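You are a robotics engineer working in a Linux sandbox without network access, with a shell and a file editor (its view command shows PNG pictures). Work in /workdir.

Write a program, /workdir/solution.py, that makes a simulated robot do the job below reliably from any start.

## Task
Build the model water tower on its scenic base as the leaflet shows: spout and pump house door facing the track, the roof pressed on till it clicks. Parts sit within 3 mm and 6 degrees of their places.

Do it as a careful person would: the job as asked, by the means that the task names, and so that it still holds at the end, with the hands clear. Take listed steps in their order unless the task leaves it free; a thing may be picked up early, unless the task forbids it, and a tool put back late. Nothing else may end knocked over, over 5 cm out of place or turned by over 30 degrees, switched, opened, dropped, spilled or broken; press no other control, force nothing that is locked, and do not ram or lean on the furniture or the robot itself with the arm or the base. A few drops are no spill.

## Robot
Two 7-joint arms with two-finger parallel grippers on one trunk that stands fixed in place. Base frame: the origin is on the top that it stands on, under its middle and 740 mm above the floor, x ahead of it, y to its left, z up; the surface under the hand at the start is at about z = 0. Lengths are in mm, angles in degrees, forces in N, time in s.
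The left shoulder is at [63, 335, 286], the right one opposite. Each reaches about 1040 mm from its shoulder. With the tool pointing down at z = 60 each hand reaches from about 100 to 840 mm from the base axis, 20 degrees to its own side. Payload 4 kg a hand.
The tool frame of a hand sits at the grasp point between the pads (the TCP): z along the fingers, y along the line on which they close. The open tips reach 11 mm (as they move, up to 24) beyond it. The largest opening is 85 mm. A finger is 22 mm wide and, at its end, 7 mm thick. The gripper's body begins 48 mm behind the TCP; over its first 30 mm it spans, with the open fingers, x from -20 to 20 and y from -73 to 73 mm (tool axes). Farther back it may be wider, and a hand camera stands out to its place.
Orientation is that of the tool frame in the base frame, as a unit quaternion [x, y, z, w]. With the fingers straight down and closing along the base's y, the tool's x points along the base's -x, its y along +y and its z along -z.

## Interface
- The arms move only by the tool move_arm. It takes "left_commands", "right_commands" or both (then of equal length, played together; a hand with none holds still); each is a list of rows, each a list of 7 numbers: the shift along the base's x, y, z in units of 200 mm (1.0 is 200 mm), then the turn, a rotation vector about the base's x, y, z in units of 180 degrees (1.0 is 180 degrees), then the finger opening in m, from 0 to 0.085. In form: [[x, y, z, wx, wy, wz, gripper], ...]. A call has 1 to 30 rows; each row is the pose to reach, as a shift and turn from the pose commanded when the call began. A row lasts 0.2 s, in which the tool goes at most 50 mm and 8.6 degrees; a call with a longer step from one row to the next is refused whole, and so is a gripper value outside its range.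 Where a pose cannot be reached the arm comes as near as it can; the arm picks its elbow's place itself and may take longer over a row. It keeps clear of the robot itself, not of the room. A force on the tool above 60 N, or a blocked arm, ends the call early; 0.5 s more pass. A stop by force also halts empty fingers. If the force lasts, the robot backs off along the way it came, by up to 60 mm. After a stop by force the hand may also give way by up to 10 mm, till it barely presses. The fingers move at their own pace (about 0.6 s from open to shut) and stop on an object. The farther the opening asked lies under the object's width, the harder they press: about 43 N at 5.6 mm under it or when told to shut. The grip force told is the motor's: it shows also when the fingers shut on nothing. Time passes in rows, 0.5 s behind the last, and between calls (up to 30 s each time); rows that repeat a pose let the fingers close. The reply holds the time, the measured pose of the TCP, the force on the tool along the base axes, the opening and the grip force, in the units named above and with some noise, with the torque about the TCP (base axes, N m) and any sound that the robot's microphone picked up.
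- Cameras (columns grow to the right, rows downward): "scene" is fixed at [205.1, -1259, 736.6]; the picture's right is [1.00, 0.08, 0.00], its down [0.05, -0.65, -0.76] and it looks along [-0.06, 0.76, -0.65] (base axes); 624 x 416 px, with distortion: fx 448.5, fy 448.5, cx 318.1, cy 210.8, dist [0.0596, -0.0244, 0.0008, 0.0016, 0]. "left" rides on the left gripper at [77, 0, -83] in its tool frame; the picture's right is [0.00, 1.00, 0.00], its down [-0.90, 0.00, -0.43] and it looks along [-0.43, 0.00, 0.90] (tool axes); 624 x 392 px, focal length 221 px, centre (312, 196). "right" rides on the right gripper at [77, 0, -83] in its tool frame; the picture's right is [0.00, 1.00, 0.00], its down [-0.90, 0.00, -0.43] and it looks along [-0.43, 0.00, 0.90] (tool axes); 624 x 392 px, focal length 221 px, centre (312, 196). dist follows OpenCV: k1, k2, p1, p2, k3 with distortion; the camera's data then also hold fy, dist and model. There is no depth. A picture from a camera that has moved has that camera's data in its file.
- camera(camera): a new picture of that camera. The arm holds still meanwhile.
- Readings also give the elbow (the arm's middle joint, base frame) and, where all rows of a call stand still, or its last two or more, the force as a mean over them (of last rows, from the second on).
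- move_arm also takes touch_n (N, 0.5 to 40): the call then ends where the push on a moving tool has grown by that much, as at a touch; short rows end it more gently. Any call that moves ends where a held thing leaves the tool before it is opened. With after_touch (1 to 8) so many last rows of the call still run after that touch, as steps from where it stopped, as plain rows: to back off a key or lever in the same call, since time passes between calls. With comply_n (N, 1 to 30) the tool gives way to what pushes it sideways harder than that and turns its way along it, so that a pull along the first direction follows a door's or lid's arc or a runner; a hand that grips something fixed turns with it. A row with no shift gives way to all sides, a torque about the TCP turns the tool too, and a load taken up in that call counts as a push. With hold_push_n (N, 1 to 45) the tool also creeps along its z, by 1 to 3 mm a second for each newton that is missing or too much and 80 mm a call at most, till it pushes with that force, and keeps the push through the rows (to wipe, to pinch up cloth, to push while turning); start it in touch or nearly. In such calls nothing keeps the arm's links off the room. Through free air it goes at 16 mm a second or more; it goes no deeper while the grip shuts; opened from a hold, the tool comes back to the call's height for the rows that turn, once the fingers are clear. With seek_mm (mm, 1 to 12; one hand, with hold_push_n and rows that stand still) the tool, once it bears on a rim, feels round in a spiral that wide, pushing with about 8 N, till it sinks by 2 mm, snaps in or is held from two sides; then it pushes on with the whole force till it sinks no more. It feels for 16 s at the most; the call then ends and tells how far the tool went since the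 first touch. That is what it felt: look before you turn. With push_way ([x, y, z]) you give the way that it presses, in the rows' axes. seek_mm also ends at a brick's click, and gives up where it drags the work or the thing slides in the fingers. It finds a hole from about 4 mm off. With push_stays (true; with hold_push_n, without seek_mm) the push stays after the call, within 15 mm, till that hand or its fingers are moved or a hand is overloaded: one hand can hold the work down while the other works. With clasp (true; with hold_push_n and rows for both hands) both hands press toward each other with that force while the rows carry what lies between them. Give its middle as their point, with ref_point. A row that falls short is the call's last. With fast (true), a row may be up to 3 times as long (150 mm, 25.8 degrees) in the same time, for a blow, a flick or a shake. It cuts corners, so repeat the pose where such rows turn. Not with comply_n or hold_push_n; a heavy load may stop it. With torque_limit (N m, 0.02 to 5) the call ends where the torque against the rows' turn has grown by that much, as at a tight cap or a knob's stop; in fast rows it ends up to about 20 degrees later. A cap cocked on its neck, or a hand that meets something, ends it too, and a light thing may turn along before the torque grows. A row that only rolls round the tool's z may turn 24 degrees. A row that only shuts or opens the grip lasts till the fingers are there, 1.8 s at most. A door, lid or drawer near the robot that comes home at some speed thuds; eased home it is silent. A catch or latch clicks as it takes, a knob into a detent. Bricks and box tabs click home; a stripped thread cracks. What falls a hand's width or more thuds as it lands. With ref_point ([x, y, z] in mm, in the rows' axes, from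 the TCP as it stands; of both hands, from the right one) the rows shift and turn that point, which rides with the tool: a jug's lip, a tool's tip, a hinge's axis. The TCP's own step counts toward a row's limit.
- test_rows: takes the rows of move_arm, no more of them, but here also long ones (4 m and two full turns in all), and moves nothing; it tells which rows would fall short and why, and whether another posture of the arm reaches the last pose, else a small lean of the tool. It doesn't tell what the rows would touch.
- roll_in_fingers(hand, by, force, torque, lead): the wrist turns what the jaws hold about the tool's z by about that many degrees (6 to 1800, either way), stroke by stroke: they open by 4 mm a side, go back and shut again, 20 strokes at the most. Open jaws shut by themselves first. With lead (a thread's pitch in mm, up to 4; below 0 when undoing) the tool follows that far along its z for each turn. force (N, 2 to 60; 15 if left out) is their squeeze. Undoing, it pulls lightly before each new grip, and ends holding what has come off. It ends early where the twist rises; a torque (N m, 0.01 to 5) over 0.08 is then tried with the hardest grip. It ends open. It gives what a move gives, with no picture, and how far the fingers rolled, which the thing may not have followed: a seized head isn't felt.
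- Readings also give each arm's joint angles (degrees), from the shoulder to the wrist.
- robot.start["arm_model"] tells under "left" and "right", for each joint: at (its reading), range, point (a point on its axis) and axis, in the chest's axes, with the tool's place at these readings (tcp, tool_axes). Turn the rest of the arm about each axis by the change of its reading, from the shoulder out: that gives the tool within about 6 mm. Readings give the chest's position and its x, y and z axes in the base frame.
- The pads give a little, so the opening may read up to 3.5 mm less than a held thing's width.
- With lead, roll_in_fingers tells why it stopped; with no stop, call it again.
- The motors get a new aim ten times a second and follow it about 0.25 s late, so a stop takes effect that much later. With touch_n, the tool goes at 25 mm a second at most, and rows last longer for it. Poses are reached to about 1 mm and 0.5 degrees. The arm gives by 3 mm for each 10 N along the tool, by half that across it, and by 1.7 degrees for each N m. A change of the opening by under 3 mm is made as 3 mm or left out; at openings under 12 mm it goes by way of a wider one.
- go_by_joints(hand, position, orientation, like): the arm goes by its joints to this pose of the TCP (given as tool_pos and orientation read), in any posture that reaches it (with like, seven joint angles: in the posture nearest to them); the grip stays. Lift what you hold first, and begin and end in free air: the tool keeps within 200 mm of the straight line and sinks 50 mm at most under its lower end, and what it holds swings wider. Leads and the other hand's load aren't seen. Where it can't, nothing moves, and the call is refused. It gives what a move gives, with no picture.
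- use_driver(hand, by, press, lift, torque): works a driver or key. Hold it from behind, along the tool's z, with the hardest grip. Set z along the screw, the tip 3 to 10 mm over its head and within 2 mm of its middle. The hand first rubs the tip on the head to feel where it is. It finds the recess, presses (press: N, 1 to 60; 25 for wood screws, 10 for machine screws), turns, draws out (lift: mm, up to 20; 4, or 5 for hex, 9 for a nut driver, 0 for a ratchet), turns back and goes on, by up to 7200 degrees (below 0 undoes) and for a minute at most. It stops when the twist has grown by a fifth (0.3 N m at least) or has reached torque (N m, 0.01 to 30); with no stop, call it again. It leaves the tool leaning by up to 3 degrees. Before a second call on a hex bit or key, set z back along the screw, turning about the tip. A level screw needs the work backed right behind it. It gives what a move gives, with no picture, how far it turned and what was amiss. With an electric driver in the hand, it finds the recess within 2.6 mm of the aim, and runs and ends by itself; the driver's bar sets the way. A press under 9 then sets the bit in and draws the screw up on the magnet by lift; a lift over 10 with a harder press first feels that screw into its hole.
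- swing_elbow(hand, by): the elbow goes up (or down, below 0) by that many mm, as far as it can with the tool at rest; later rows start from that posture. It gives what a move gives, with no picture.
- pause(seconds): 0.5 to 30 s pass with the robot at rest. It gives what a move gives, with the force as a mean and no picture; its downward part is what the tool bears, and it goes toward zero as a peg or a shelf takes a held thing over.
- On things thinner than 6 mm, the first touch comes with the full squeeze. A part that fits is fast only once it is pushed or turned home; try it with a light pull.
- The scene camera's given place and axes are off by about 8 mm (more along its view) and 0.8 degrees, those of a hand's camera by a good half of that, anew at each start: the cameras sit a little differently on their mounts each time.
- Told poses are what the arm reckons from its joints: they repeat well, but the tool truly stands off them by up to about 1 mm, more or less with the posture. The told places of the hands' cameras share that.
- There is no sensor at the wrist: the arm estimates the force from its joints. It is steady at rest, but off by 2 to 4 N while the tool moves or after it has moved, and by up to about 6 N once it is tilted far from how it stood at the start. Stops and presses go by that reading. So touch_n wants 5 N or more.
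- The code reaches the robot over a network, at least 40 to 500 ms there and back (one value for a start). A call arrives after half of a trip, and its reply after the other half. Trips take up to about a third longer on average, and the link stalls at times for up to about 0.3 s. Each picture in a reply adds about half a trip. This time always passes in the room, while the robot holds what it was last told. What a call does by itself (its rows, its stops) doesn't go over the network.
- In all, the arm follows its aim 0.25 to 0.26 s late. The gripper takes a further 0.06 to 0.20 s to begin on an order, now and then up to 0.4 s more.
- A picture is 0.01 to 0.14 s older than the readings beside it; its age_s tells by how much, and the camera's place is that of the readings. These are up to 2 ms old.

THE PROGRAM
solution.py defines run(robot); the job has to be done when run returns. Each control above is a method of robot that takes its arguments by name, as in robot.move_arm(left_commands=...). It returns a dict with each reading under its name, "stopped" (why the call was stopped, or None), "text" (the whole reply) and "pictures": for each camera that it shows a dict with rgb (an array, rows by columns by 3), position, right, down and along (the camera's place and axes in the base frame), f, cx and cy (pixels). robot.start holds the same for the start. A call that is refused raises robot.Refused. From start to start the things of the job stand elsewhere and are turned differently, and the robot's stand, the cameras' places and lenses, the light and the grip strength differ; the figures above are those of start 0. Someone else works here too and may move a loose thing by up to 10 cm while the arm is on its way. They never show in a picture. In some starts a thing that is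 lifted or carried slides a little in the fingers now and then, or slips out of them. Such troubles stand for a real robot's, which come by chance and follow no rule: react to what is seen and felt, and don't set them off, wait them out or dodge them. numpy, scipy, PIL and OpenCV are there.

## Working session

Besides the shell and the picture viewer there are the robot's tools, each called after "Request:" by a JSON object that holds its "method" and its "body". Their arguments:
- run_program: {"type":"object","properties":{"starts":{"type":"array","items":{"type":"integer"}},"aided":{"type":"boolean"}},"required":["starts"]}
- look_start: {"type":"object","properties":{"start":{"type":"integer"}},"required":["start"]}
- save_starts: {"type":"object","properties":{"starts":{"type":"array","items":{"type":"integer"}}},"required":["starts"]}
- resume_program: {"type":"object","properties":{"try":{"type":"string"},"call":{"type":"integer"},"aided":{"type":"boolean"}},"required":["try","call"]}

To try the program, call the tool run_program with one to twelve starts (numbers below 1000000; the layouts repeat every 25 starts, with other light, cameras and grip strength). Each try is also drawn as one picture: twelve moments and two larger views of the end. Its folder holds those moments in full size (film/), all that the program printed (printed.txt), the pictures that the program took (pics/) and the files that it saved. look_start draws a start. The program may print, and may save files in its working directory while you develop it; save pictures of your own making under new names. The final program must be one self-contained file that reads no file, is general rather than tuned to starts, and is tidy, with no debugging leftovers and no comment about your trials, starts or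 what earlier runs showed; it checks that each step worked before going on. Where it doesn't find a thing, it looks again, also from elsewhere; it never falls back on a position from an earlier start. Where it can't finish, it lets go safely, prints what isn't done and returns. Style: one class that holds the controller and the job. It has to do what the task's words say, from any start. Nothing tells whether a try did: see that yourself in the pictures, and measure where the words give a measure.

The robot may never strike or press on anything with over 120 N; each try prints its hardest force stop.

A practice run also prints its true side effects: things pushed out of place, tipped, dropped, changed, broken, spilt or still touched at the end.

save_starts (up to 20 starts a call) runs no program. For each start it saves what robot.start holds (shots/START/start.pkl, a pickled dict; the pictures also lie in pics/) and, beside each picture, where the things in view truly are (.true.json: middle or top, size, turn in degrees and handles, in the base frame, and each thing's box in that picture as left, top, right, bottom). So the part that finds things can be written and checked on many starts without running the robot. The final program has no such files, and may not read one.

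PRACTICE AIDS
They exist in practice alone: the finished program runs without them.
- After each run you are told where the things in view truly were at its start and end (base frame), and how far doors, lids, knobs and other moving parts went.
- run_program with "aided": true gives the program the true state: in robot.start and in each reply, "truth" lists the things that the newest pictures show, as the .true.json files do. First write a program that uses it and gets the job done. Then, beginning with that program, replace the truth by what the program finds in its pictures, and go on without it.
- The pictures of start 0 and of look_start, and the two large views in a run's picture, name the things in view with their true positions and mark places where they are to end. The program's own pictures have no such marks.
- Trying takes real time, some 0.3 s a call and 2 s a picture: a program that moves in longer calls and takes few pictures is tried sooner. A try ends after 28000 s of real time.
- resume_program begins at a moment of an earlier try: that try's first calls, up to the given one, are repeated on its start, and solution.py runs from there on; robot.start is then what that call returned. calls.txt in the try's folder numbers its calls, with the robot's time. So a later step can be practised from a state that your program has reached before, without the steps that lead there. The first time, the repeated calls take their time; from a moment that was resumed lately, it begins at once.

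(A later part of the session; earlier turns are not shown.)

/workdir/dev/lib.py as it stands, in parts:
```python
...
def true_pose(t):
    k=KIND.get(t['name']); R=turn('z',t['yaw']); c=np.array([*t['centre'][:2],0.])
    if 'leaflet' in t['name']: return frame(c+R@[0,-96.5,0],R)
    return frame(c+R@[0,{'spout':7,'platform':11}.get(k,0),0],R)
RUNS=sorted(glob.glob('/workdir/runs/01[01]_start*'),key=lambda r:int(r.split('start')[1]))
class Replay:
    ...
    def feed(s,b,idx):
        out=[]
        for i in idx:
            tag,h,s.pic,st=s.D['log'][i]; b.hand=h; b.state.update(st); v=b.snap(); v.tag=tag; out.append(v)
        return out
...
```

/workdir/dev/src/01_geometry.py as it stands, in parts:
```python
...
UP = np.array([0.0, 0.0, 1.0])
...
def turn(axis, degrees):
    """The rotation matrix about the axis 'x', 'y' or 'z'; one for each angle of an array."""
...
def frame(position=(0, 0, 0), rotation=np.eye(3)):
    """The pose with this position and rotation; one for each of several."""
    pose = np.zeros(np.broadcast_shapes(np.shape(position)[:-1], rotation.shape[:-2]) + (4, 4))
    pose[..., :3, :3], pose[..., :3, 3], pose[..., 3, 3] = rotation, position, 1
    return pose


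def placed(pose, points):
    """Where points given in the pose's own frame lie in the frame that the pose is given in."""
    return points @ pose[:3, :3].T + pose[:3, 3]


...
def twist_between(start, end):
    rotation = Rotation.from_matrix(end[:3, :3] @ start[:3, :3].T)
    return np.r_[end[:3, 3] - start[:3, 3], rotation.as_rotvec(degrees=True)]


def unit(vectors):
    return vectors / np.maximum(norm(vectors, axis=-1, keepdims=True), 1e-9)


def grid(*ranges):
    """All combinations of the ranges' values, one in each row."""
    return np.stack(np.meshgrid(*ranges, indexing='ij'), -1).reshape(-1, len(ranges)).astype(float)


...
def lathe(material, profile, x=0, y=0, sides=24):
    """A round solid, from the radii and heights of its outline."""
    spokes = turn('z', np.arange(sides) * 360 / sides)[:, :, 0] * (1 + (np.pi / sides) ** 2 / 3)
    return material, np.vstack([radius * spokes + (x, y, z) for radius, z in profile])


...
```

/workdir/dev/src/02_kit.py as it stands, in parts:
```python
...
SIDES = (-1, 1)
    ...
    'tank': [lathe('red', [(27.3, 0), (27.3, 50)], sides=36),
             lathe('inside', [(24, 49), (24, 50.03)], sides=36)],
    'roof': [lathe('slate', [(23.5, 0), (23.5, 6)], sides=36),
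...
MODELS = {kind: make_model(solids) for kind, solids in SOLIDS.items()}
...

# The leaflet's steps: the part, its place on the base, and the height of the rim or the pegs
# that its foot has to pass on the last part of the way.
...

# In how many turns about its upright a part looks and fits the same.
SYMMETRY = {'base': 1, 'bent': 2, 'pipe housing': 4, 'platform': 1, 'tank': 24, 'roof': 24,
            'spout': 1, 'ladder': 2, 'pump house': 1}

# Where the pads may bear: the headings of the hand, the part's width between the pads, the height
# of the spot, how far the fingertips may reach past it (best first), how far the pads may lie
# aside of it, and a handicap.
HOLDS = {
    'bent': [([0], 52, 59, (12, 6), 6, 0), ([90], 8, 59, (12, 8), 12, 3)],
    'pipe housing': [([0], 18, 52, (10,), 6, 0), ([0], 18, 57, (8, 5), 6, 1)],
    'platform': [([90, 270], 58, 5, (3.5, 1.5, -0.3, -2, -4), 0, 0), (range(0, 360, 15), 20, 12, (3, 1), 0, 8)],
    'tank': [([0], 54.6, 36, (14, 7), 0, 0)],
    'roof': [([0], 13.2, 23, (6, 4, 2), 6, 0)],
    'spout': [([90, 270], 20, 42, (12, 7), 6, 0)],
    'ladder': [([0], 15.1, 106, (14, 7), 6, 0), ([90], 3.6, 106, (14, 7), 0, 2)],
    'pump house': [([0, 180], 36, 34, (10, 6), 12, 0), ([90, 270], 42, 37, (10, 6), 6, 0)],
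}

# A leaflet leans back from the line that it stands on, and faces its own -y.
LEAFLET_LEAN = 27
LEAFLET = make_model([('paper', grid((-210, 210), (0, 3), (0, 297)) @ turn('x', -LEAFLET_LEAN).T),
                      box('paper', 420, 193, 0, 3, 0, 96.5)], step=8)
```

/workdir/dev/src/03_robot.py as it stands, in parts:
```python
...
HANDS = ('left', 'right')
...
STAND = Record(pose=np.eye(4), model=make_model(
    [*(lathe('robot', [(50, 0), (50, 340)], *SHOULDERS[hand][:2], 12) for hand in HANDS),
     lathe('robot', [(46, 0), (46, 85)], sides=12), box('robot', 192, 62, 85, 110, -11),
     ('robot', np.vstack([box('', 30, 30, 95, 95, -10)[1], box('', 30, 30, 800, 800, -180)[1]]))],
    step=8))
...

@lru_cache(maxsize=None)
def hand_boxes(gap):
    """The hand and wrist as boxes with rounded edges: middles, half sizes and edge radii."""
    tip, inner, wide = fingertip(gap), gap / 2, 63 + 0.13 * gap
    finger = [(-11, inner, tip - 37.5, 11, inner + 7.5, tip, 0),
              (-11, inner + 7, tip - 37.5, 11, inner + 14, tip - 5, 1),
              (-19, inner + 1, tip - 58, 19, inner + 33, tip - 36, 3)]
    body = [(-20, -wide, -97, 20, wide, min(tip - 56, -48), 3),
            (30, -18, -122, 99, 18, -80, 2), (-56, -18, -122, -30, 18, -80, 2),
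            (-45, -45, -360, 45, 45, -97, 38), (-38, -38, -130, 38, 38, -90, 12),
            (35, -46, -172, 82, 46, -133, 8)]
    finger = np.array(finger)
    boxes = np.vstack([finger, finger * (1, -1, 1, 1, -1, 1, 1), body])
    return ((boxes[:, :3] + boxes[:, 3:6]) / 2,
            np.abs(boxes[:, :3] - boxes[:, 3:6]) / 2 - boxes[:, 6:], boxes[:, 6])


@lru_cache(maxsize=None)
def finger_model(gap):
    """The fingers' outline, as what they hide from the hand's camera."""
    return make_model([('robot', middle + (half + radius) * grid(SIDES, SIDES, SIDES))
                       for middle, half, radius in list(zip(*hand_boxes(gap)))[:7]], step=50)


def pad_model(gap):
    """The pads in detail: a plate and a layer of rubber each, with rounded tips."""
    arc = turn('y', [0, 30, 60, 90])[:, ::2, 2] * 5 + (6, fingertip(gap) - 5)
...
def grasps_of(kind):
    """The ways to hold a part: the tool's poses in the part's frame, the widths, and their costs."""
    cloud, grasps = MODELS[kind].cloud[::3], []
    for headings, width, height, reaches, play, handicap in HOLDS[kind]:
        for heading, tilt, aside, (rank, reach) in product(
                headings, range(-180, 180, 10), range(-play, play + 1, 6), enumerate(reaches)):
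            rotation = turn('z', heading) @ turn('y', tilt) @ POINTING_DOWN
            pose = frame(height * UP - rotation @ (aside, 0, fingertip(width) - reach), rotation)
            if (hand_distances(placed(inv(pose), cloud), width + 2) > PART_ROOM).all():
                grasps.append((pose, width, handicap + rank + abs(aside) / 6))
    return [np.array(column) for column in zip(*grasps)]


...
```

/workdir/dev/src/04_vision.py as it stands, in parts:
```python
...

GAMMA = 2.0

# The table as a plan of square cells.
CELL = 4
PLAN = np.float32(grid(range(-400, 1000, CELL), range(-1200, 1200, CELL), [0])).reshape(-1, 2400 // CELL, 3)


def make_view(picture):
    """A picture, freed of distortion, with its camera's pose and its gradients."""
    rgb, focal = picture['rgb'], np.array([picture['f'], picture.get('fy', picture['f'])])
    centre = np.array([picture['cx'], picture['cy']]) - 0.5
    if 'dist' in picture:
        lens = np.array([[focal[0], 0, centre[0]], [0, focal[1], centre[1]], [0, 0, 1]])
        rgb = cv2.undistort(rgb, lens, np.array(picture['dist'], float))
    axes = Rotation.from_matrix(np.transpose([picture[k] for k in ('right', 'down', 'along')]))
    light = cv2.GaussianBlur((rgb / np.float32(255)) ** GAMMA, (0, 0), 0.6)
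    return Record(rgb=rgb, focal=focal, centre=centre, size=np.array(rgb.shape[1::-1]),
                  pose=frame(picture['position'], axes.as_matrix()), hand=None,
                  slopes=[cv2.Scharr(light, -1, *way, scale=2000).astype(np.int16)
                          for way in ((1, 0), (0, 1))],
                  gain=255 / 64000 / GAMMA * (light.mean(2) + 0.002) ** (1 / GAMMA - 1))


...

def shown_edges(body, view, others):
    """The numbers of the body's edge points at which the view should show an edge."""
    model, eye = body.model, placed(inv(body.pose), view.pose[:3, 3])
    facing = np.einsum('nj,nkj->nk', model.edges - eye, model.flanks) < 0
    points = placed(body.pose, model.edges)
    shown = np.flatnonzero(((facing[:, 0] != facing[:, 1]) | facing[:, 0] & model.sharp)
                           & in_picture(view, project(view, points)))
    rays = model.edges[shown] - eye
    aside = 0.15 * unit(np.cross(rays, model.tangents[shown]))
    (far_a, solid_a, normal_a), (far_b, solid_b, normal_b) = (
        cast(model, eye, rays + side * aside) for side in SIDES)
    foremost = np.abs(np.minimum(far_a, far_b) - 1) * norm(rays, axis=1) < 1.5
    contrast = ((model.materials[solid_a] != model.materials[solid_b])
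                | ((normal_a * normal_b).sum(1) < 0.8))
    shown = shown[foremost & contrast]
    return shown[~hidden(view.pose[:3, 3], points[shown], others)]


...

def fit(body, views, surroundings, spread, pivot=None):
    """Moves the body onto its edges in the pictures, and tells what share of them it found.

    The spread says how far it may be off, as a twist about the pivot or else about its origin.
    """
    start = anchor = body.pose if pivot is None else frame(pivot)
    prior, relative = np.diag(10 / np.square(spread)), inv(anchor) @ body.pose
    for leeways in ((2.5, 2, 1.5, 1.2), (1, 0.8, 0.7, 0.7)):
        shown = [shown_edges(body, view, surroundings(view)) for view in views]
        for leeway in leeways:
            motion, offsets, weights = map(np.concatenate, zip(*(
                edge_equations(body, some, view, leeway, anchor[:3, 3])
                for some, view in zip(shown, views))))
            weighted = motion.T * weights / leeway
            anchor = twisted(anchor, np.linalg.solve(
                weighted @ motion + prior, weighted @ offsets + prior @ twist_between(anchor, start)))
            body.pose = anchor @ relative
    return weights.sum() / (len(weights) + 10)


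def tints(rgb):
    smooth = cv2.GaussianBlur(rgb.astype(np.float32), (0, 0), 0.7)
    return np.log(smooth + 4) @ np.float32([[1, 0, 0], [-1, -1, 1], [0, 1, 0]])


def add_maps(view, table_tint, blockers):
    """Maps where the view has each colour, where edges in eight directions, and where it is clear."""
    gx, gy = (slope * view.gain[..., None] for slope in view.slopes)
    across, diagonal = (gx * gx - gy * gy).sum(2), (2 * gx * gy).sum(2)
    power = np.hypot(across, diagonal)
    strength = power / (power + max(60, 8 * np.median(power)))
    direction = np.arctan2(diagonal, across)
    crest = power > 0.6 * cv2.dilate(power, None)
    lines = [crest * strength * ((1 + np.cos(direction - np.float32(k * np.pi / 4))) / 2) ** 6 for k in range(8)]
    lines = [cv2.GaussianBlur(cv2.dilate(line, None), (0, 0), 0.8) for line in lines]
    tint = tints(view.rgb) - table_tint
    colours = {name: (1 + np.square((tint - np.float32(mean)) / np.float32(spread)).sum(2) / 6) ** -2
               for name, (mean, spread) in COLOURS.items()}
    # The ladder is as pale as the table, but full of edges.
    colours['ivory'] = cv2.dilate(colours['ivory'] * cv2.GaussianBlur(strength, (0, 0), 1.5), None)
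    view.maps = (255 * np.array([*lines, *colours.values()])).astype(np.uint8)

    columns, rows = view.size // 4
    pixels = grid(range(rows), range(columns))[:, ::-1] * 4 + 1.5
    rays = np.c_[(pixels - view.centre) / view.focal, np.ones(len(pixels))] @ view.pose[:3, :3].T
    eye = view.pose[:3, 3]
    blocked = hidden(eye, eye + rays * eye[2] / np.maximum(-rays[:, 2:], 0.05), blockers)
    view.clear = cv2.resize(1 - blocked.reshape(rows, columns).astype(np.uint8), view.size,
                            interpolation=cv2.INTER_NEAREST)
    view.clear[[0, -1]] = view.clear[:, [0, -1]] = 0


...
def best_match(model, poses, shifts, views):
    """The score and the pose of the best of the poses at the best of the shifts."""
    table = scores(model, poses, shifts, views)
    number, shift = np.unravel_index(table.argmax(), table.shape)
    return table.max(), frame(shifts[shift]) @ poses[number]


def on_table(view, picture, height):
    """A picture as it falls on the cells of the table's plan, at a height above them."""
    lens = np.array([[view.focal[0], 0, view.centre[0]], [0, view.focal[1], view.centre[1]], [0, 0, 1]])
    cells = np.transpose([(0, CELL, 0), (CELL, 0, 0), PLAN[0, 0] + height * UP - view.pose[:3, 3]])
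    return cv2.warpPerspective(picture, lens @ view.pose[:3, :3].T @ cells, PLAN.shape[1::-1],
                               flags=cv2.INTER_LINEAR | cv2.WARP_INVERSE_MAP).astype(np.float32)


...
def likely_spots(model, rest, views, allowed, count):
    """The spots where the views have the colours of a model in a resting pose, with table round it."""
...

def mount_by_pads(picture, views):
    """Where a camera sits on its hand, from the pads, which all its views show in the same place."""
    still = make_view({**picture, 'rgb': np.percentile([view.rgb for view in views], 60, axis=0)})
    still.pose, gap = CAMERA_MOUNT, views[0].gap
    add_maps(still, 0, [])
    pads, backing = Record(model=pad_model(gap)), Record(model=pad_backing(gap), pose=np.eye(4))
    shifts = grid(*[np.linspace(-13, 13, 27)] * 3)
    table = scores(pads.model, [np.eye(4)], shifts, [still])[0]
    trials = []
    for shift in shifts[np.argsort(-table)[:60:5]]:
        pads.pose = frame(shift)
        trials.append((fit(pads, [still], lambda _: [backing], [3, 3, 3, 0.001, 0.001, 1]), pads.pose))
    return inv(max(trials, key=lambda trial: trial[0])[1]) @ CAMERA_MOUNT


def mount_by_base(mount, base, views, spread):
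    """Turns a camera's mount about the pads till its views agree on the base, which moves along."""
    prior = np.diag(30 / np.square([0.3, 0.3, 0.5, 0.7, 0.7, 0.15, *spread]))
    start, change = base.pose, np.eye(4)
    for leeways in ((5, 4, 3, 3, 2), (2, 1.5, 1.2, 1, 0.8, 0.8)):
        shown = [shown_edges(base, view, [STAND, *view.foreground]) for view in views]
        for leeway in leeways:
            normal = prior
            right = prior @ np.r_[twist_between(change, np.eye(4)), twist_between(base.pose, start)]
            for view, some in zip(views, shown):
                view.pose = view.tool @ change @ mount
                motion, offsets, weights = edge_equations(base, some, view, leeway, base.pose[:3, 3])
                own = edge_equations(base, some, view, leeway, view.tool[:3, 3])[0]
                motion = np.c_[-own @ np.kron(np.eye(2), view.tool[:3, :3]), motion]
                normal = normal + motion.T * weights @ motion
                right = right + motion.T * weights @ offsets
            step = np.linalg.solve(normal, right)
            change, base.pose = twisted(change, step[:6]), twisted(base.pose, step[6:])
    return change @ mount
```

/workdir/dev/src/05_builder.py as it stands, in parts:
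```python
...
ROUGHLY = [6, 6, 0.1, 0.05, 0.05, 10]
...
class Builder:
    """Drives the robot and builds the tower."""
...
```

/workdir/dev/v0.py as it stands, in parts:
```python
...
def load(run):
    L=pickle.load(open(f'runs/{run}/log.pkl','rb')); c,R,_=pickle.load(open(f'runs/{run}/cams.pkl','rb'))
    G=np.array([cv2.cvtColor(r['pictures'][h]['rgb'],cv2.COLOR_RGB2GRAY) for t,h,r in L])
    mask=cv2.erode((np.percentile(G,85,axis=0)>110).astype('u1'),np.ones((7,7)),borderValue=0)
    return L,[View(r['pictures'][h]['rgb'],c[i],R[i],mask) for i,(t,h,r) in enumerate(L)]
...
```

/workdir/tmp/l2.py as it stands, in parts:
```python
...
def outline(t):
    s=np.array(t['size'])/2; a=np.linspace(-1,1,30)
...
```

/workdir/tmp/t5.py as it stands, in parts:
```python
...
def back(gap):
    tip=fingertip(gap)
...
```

```bash
cd /workdir && cat > tmp/l1.py <<'E'
exec(open('dev/lib.py').read())
M=pickle.load(open('tmp/mounts.pkl','rb'))
def landmarks(views):
    """Points in the room at which features of two views meet."""
    sift, found, points = cv2.SIFT_create(1500, contrastThreshold=0.02), [], []
    for view in views:
        spots, marks = sift.detectAndCompute(view.rgb, view.clear)
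        rays = np.c_[(cv2.KeyPoint_convert(spots) - view.centre) / view.focal, np.ones(len(spots))]
        found.append((view.pose[:3, 3], unit(rays @ view.pose[:3, :3].T), unit(marks)))
    for (eye_a, rays_a, marks_a), (eye_b, rays_b, marks_b) in combinations(found, 2):
        way = unit(eye_b - eye_a)
        in_plane = np.abs(unit(np.cross(way, rays_a)) @ rays_b.T) < 0.007
        alike = marks_a @ marks_b.T * in_plane
        a = np.flatnonzero((alike.argmax(0)[alike.argmax(1)] == np.arange(len(alike))) & (alike.max(1) > 0.85))
        rays_a, rays_b = rays_a[a], rays_b[alike.argmax(1)[a]]
        across = np.cross(rays_a, rays_b)
        far = (np.cross(eye_b - eye_a, rays_b) * across).sum(1) / ((across ** 2).sum(1)+1e-9)
        points.append((eye_a + far[:, None] * rays_a)[(far > 100) & (far < 900) & (norm(across, axis=1) > 0.15)])
    return np.vstack(points)
for run,(mount,_,_) in list(zip(RUNS,M))[int(sys.argv[1])::2]:
    R=Replay(run); b=Builder(R); b.mounts=dict.fromkeys(HANDS,mount); V=R.feed(b,range(6)); t=time.time()
    white=np.median([np.median(tints(v.rgb)[:230:3,::3],(0,1)) for v in V],0)
    for v in V: add_maps(v,white,[STAND,*v.foreground])
    P=landmarks(V); P=P[(P[:,2]>25)&(P[:,2]<270)]
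    T=true_pose([t for t in R.truth if t['name']=='water tower leaflet'][0])
    # foot line of the leaning plane through each point
    yaws=np.arange(0,360,1.); back=turn('z',yaws)[:,:,1]
    d=P@back.T-P[:,2:]*np.tan(np.radians(27))
    H=np.array([np.histogram(c,np.arange(-1200,1201,2))[0] for c in d.T]).astype('f4'); H=cv2.GaussianBlur(H,(0,1),2)
    k,j=np.unravel_index(H.argmax(),H.shape); off=-1199+2*j; inl=np.abs(d[:,k]-off)<5
    Rz=turn('z',yaws[k]); s=P[inl]@Rz[:,0]
    poses=frame(off*Rz[:,1]+np.median(s)*Rz[:,0],Rz)[None]
    sc,pose=best_match(LEAFLET,poses,np.arange(-180,181,3)[:,None]*Rz[:,0],V)
    e0=twist_between(np.eye(4),inv(T)@pose)[[0,1,5]]
    L=Record(model=LEAFLET,pose=pose); sh=fit(L,V,lambda v:[STAND,*v.foreground],ROUGHLY)
    H2=H.copy(); H2[np.abs((yaws-yaws[k]+180)%360-180)<25]=0
    print(run[-7:],len(P),inl.sum(),round(H.max(),1),round(H2.max(),1),np.percentile(s-T[:3,3]@Rz[:,0],[3,50,97]).round(),round(sc,2),e0,round(sh,2),twist_between(np.eye(4),inv(T)@L.pose)[[0,1,5]],round(time.time()-t,1))
E
export OMP_NUM_THREADS=1 OPENBLAS_NUM_THREADS=1; (python3 tmp/l1.py 0 > tmp/o0 2>&1 & python3 tmp/l1.py 1 > tmp/o1 2>&1; wait); cat tmp/o0 tmp/o1
```

```text
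_start0 967 493 85.8 16.5 [-165.    9.  173.] 0.57 [-0.04  2.16 -0.  ] 0.75 [-1.33  1.28 -0.36] 1.8
_start2 563 242 41.8 9.1 [-171.   10.  182.] 0.52 [-1.53  1.66 -0.  ] 0.75 [-0.75  3.39 -0.03] 1.9
_start4 532 398 69.1 16.8 [-178.  -23.  138.] 0.55 [ 6.79  1.92 -0.  ] 0.71 [ 7.15  4.25 -0.27] 1.7
_start7 1017 596 102.9 24.0 [-191.  -47.  162.] 0.58 [0.79 1.15 0.  ] 0.79 [-0.29  1.2  -0.34] 1.8
_start9 659 243 42.6 11.1 [-147.   11.  199.] 0.59 [2.11 1.35 1.  ] 0.76 [0.1 3.7 0.1] 2.0
start11 373 243 43.9 10.5 [-193.  -62.  154.] 0.57 [ 0.61  1.2  -0.  ] 0.78 [ 0.8   1.61 -0.3 ] 1.9
start13 404 208 36.8 9.7 [-179.  -85.  171.] 0.51 [-1.17 -0.87 -0.  ] 0.77 [0.39 2.91 0.19] 1.9
_start1 579 390 69.7 19.5 [-162.  -22.  126.] 0.56 [2.36 2.07 1.  ] 0.78 [0.39 3.2  0.05] 1.8
_start3 851 443 77.4 18.8 [-180.   36.  176.] 0.54 [2.65 1.61 1.  ] 0.76 [0.2  1.98 0.29] 2.0
_start6 1485 827 148.5 32.8 [-146.   57.  174.] 0.48 [0.08 2.8  1.  ] 0.74 [1.05 1.11 0.61] 2.2
_start8 862 454 79.4 19.6 [-196.  -58.  125.] 0.54 [-0.67  1.74 -1.  ] 0.77 [ 0.15  0.97 -0.56] 1.9
start10 104 34 5.8 2.6 [-66.  57. 157.] 0.58 [ 3.02 -0.93  2.  ] 0.74 [0.28 0.58 0.4 ] 1.8
start12 413 289 53.2 13.0 [-184.  -63.  114.] 0.54 [-0.42  0.53  1.  ] 0.76 [1.03 1.45 0.59] 1.7
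start14 1043 600 105.9 24.8 [-157.  -15.  171.] 0.58 [ 0.15  1.33 -0.  ] 0.75 [-0.81  1.46  0.03] 2.0
```

```bash
cd /workdir && python3 - <<'E'
p='dev/src/02_kit.py'; s=open(p).read()
a=s.index("# The leaflet's steps"); b=s.index('# In how many turns')
s=s[:a]+'''# The leaflet's steps: the part, its place on the base, and what bears it there.
STEPS = [('bent', (-45, 18, 14), 'base'), ('bent', (1, 18, 14), 'base'),
         ('pipe housing', (-22, 18, 14), 'base'), ('platform', (-22, 18, 76), 'bent'),
         ('tank', (-22, 18, 84), 'platform'), ('roof', (-22, 18, 128), 'tank'),
         ('spout', (-22, -22, 84), 'platform'), ('ladder', (-72, 18, 14), 'base'),
         ('pump house', (58, 22, 14), 'base')]

# The height of the rims and pegs that a part has to pass on the last of its way.
RIM = 7

# The parts that are easiest to tell come first, so that they are not taken for others.
SEARCH_ORDER = ['tank', 'pipe housing', 'pump house', 'platform', 'roof', 'bent', 'spout', 'ladder']

'''+s[b:]
a=s.index('# Where the pads may bear'); b=s.index('# A leaflet leans')
s=s[:a]+'''# Where the pads may bear: the headings of the hand, the part's width between the pads, the height
# of the spot, how far the fingertips may reach past it (best first), how far the pads may lie
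# aside of it, and a handicap.
HOLDS = {
    'bent': [([0], 52, 59, (12, 6), 6, 0), ([90], 8, 59, (12, 8), 12, 4)],
    'pipe housing': [([0], 18, 52, (10,), 6, 0), ([0], 18, 57, (8, 5), 6, 1)],
    'platform': [([90, 270], 58, 5, (3.5, 1.5, -0.3, -2), 0, 0)],
    'tank': [([0], 54.6, 36, (14, 7), 0, 0)],
    'roof': [([0], 13.2, 23, (5, 3, 1.5), 6, 0)],
    'spout': [([90, 270], 20, 42, (12, 7), 6, 0)],
    'ladder': [([0], 15.1, 106, (14, 7), 6, 0), ([90], 3.6, 106, (14, 7), 0, 3)],
    'pump house': [([0, 180], 36, 34, (10, 6), 12, 0), ([90, 270], 42, 37, (10, 6), 6, 0)],
}

# How far under a part's width the fingers shut. The pump house is hollow and breaks in a firm grip.
SQUEEZE = {**dict.fromkeys(HOLDS, 3), 'pump house': 1.3}

'''+s[b:]
s=s.replace('''lathe('inside', [(24, 49), (24, 50.03)], sides=36)],''','''lathe('inside', [(24, 49), (24, 50.03)], sides=36),
             lathe('hole', [(10.4, -0.03), (10.4, 1)])],''')
s=s.rstrip('\n')+'''


@lru_cache(maxsize=None)
def rests_of(kind):
    """The poses in which a part can rest on the table, the most upright first."""
    model, rests = MODELS[kind], {}
    corners = model.corners - model.skin.mean(0)
    rocking = turn('z', np.arange(0, 360, 30)) @ turn('x', 3) @ -UP
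    for normal in ConvexHull(corners).equations[:, :3]:
        rotation = Rotation.align_vectors([-UP], [normal])[0].as_matrix()
        turned = corners @ rotation.T
        if (turned @ rocking.T).max(0).min() > -turned[:, 2].min():
            heading = (np.degrees(np.arctan2(normal[1], normal[0])) + 10) % (360 / SYMMETRY[kind])
            name = round(normal[2], 1), heading // 20 * (abs(normal[2]) < 0.99)
            spot = rotation @ (0, 0, model.middle[2])
            rests[name] = frame((*-spot[:2], -(model.corners @ rotation[2]).min()), rotation)
    return [rests[name] for name in sorted(rests)]


def spins_of(kind):
    """The turns about its upright that leave a part as it was."""
    return frame(rotation=turn('z', np.arange(0, 360, 360 / SYMMETRY[kind])))


'''
open(p,'w').write(s)

p='dev/src/03_robot.py'; s=open(p).read()
s=s.replace('''        for heading, tilt, aside, (rank, reach) in product(
                headings, range(-180, 180, 10), range(-play, play + 1, 6), enumerate(reaches)):
''','''        spots = [(reach, aside, rank + abs(aside) / 6) for rank, reach in enumerate(reaches)
                 for aside in range(-play, play + 1, 6)]
        spots += [(reach, (11 - reach) * side, 10 - reach) for reach in (2, 4) for side in SIDES]
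        for heading, tilt, (reach, aside, cost) in product(headings, range(-180, 180, 10), spots):
''').replace("handicap + rank + abs(aside) / 6))","handicap + cost))")
open(p,'w').write(s)

p='dev/src/04_vision.py'; s=open(p).read()
s=s.replace('''def add_maps(view, table_tint, blockers):
    """Maps where the view has each colour, where edges in eight directions, and where it is clear."""''','''def add_maps(view, table_tint):
    """Maps where the view has edges in each of eight directions, and where it has each colour."""''')
s=s.replace('''.astype(np.uint8)

    columns, rows''','''.astype(np.uint8)


def mask(view, blockers):
    """Maps where the view is clear of these bodies and of the hand that took it."""
    columns, rows''')
s=s.replace("np.maximum(-rays[:, 2:], 0.05), blockers)","np.maximum(-rays[:, 2:], 0.05),\n                     blockers + view.foreground)")
s=s.replace("pose=frame(picture['position'], axes.as_matrix()), hand=None,","pose=frame(picture['position'], axes.as_matrix()), foreground=[],")
s=s.replace("    add_maps(still, 0, [])\n","    add_maps(still, 0)\n    mask(still, [])\n")
s=s.replace("def fit(body, views, surroundings, spread, pivot=None):","def fit(body, views, others, spread, pivot=None):").replace("shown_edges(body, view, surroundings(view))","shown_edges(body, view, others)")
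s=s.replace("points[shown], others)]","points[shown], others + view.foreground)]")
s=s.replace("lambda _: [backing]","[backing]").replace("shown_edges(base, view, [STAND, *view.foreground])","shown_edges(base, view, [STAND])")
s=s.replace('''def on_table(''','''def match_near(kind, pose, views):
    """The best match for a part that rests like this, near this place and turned in any way."""
    model = MODELS[kind]
    step = max(3, model.radius / 18)
    period = 360 / SYMMETRY[kind] if abs(pose[2, 2]) > 0.99 else 360
    coarse = min(15, np.degrees(2 * step / model.radius))
    for angles, offsets in ((np.arange(0, period, coarse), np.arange(-7, 8) * step),
                            (np.linspace(-coarse, coarse, 7), np.linspace(-step, step, 7))):
        middle = placed(pose, model.middle)
        poses = frame(middle, turn('z', angles)) @ frame(-middle) @ pose
        score, pose = best_match(model, poses, grid(offsets, offsets, [0]), views)
    return score, pose


def on_table(''')
s=s.replace('''def mount_by_pads(''','''def sightings(kind, rests, views, allowed, count):
    """The scores and poses at which the views may show a part, the best first."""
    found = [match_near(kind, frame(spot) @ rest, views) for rest in rests
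             for spot in likely_spots(MODELS[kind], rest, views, allowed, count)]
    return sorted(found, key=lambda sighting: -sighting[0])


def landmarks(views):
    """The points in the room at which like features of two views meet."""
    sift, features, points = cv2.SIFT_create(1500, contrastThreshold=0.02), [], []
    for view in views:
        spots, marks = sift.detectAndCompute(view.rgb, view.clear)
        rays = np.c_[(cv2.KeyPoint_convert(spots) - view.centre) / view.focal, np.ones(len(spots))]
        features.append((view.pose[:3, 3], unit(rays @ view.pose[:3, :3].T), unit(marks)))
    for (eye_a, rays_a, marks_a), (eye_b, rays_b, marks_b) in combinations(features, 2):
        in_plane = np.abs(unit(np.cross(eye_b - eye_a, rays_a)) @ rays_b.T) < 0.007
        alike = marks_a @ marks_b.T * in_plane
        partner = alike.argmax(1)
        mutual = (alike.argmax(0)[partner] == np.arange(len(alike))) & (alike.max(1) > 0.85)
        rays_a, rays_b = rays_a[mutual], rays_b[partner[mutual]]
        across = np.cross(rays_a, rays_b)
        far = (np.cross(eye_b - eye_a, rays_b) * across).sum(1) / ((across ** 2).sum(1) + 1e-9)
        sound = (far > 100) & (far < 900) & (norm(across, axis=1) > 0.15)
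        points.append((eye_a + far[:, None] * rays_a)[sound])
    return np.vstack(points)


def leaflets_in(views):
    """The leaflets that the views show: leaning planes full of landmarks, with the right outline."""
    points, headings, found = landmarks(views), turn('z', np.arange(360)), []
    points = points[(points[:, 2] > 25) & (points[:, 2] < 270)]
    while True:
        feet = headings[:, :, 1] @ points.T - points[:, 2] * np.tan(np.radians(LEAFLET_LEAN))
        votes = np.float32([np.histogram(row, np.arange(-1201, 1202, 2))[0] for row in feet])
        heading, line = np.unravel_index(cv2.GaussianBlur(votes, (0, 1), 2).argmax(), votes.shape)
        on_sheet = np.abs(feet[heading] - (2 * line - 1200)) < 6
        if on_sheet.sum() < 20:
            return found
        along = headings[heading][:, 0]
        pose = frame(rotation=headings[heading]) @ frame((np.median(points[on_sheet] @ along),
                                                          2 * line - 1200, 0))
        leaflet = Record(model=LEAFLET)
        _, leaflet.pose = best_match(LEAFLET, [pose], np.outer(range(-180, 181, 3), along), views)
        if fit(leaflet, views, [STAND], ROUGHLY) < 0.6:
            return found
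        found.append(leaflet)
        points = points[~on_sheet]


def mount_by_pads(''')
s=s.replace('''GAMMA = 2.0
''','''GAMMA = 2.0

# How far a thing may be from where it is thought to be: if it rests on the level, or in any way.
ROUGHLY = [6, 6, 0.1, 0.05, 0.05, 10]
NEARLY = [1.5, 1.5, 0.1, 0.05, 0.05, 2]
LOOSELY = [3, 3, 3, 5, 5, 5]
''')
open(p,'w').write(s)
E
cat > tmp/r1.py <<'E'
exec(open('dev/lib.py').read())
for k in HOLDS: print(k,len(grasps_of(k)[0]),[ (r[2,:3].round(2).tolist(),round(r[2,3],1)) for r in rests_of(k)])
print(rests_of('spout')[0])
E
python3 tmp/r1.py
```

```text
bent 525 [([0.0, 0.0, 1.0], np.float64(-0.0)), ([-1.0, 0.0, -0.04], np.float64(6.4)), ([-0.0, -1.0, 0.0], np.float64(26.0)), ([-0.0, 0.0, -1.0], np.float64(68.0))]
pipe housing 451 [([0.0, 0.0, 1.0], np.float64(-0.0)), ([-0.0, -1.0, 0.0], np.float64(9.0)), ([-0.0, 0.0, -1.0], np.float64(62.0))]
platform 576 [([0.0, 0.0, 1.0], np.float64(0.0)), ([-1.0, 0.0, 0.0], np.float64(29.0)), ([-0.0, -1.0, 0.0], np.float64(29.0)), ([1.0, 0.0, 0.0], np.float64(29.0)), ([0.0, 1.0, 0.0], np.float64(51.0)), ([-0.0, 0.0, -1.0], np.float64(15.0))]
tank 169 [([0.0, 0.0, 1.0], np.float64(0.0)), ([-0.82, -0.57, 0.0], np.float64(27.3)), ([-0.01, -0.01, -1.0], np.float64(50.2))]
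roof 141 [([0.0, 0.0, 1.0], np.float64(-0.0)), ([-0.65, -0.17, -0.74], np.float64(24.8))]
spout 550 [([0.0, 0.0, 1.0], np.float64(-0.0)), ([0.0, 0.96, 0.29], np.float64(6.4)), ([0.49, 0.86, 0.16], np.float64(10.7)), ([-0.49, 0.86, 0.16], np.float64(10.7)), ([-1.0, 0.0, 0.0], np.float64(10.0)), ([1.0, 0.0, 0.0], np.float64(10.0)), ([0.92, 0.39, -0.05], np.float64(12.4)), ([0.85, 0.53, 0.01], np.float64(12.2)), ([-0.86, 0.5, -0.0], np.float64(12.2)), ([-0.92, 0.39, -0.05], np.float64(12.4)), ([-0.0, -0.99, -0.12], np.float64(8.2)), ([0.0, 0.02, -1.0], np.float64(50.0))]
ladder 444 [([0.0, 0.0, 1.0], np.float64(-0.0)), ([-1.0, 0.0, -0.05], np.float64(7.6)), ([-0.0, -1.0, -0.02], np.float64(10.3))]
pump house 1296 [([0.0, 0.0, 1.0], np.float64(-0.0)), ([-1.0, 0.0, 0.06], np.float64(18.9)), ([-0.0, -1.0, 0.06], np.float64(15.9)), ([1.0, 0.0, 0.06], np.float64(18.9)), ([0.0, 1.0, 0.06], np.float64(15.9)), ([0.33, -0.52, -0.79], np.float64(43.1)), ([0.0, 0.63, -0.77], np.float64(37.7))]
[[ 1.  0.  0. -0.]
 [ 0.  1.  0. -0.]
 [ 0.  0.  1. -0.]
 [ 0.  0.  0.  1.]]
```

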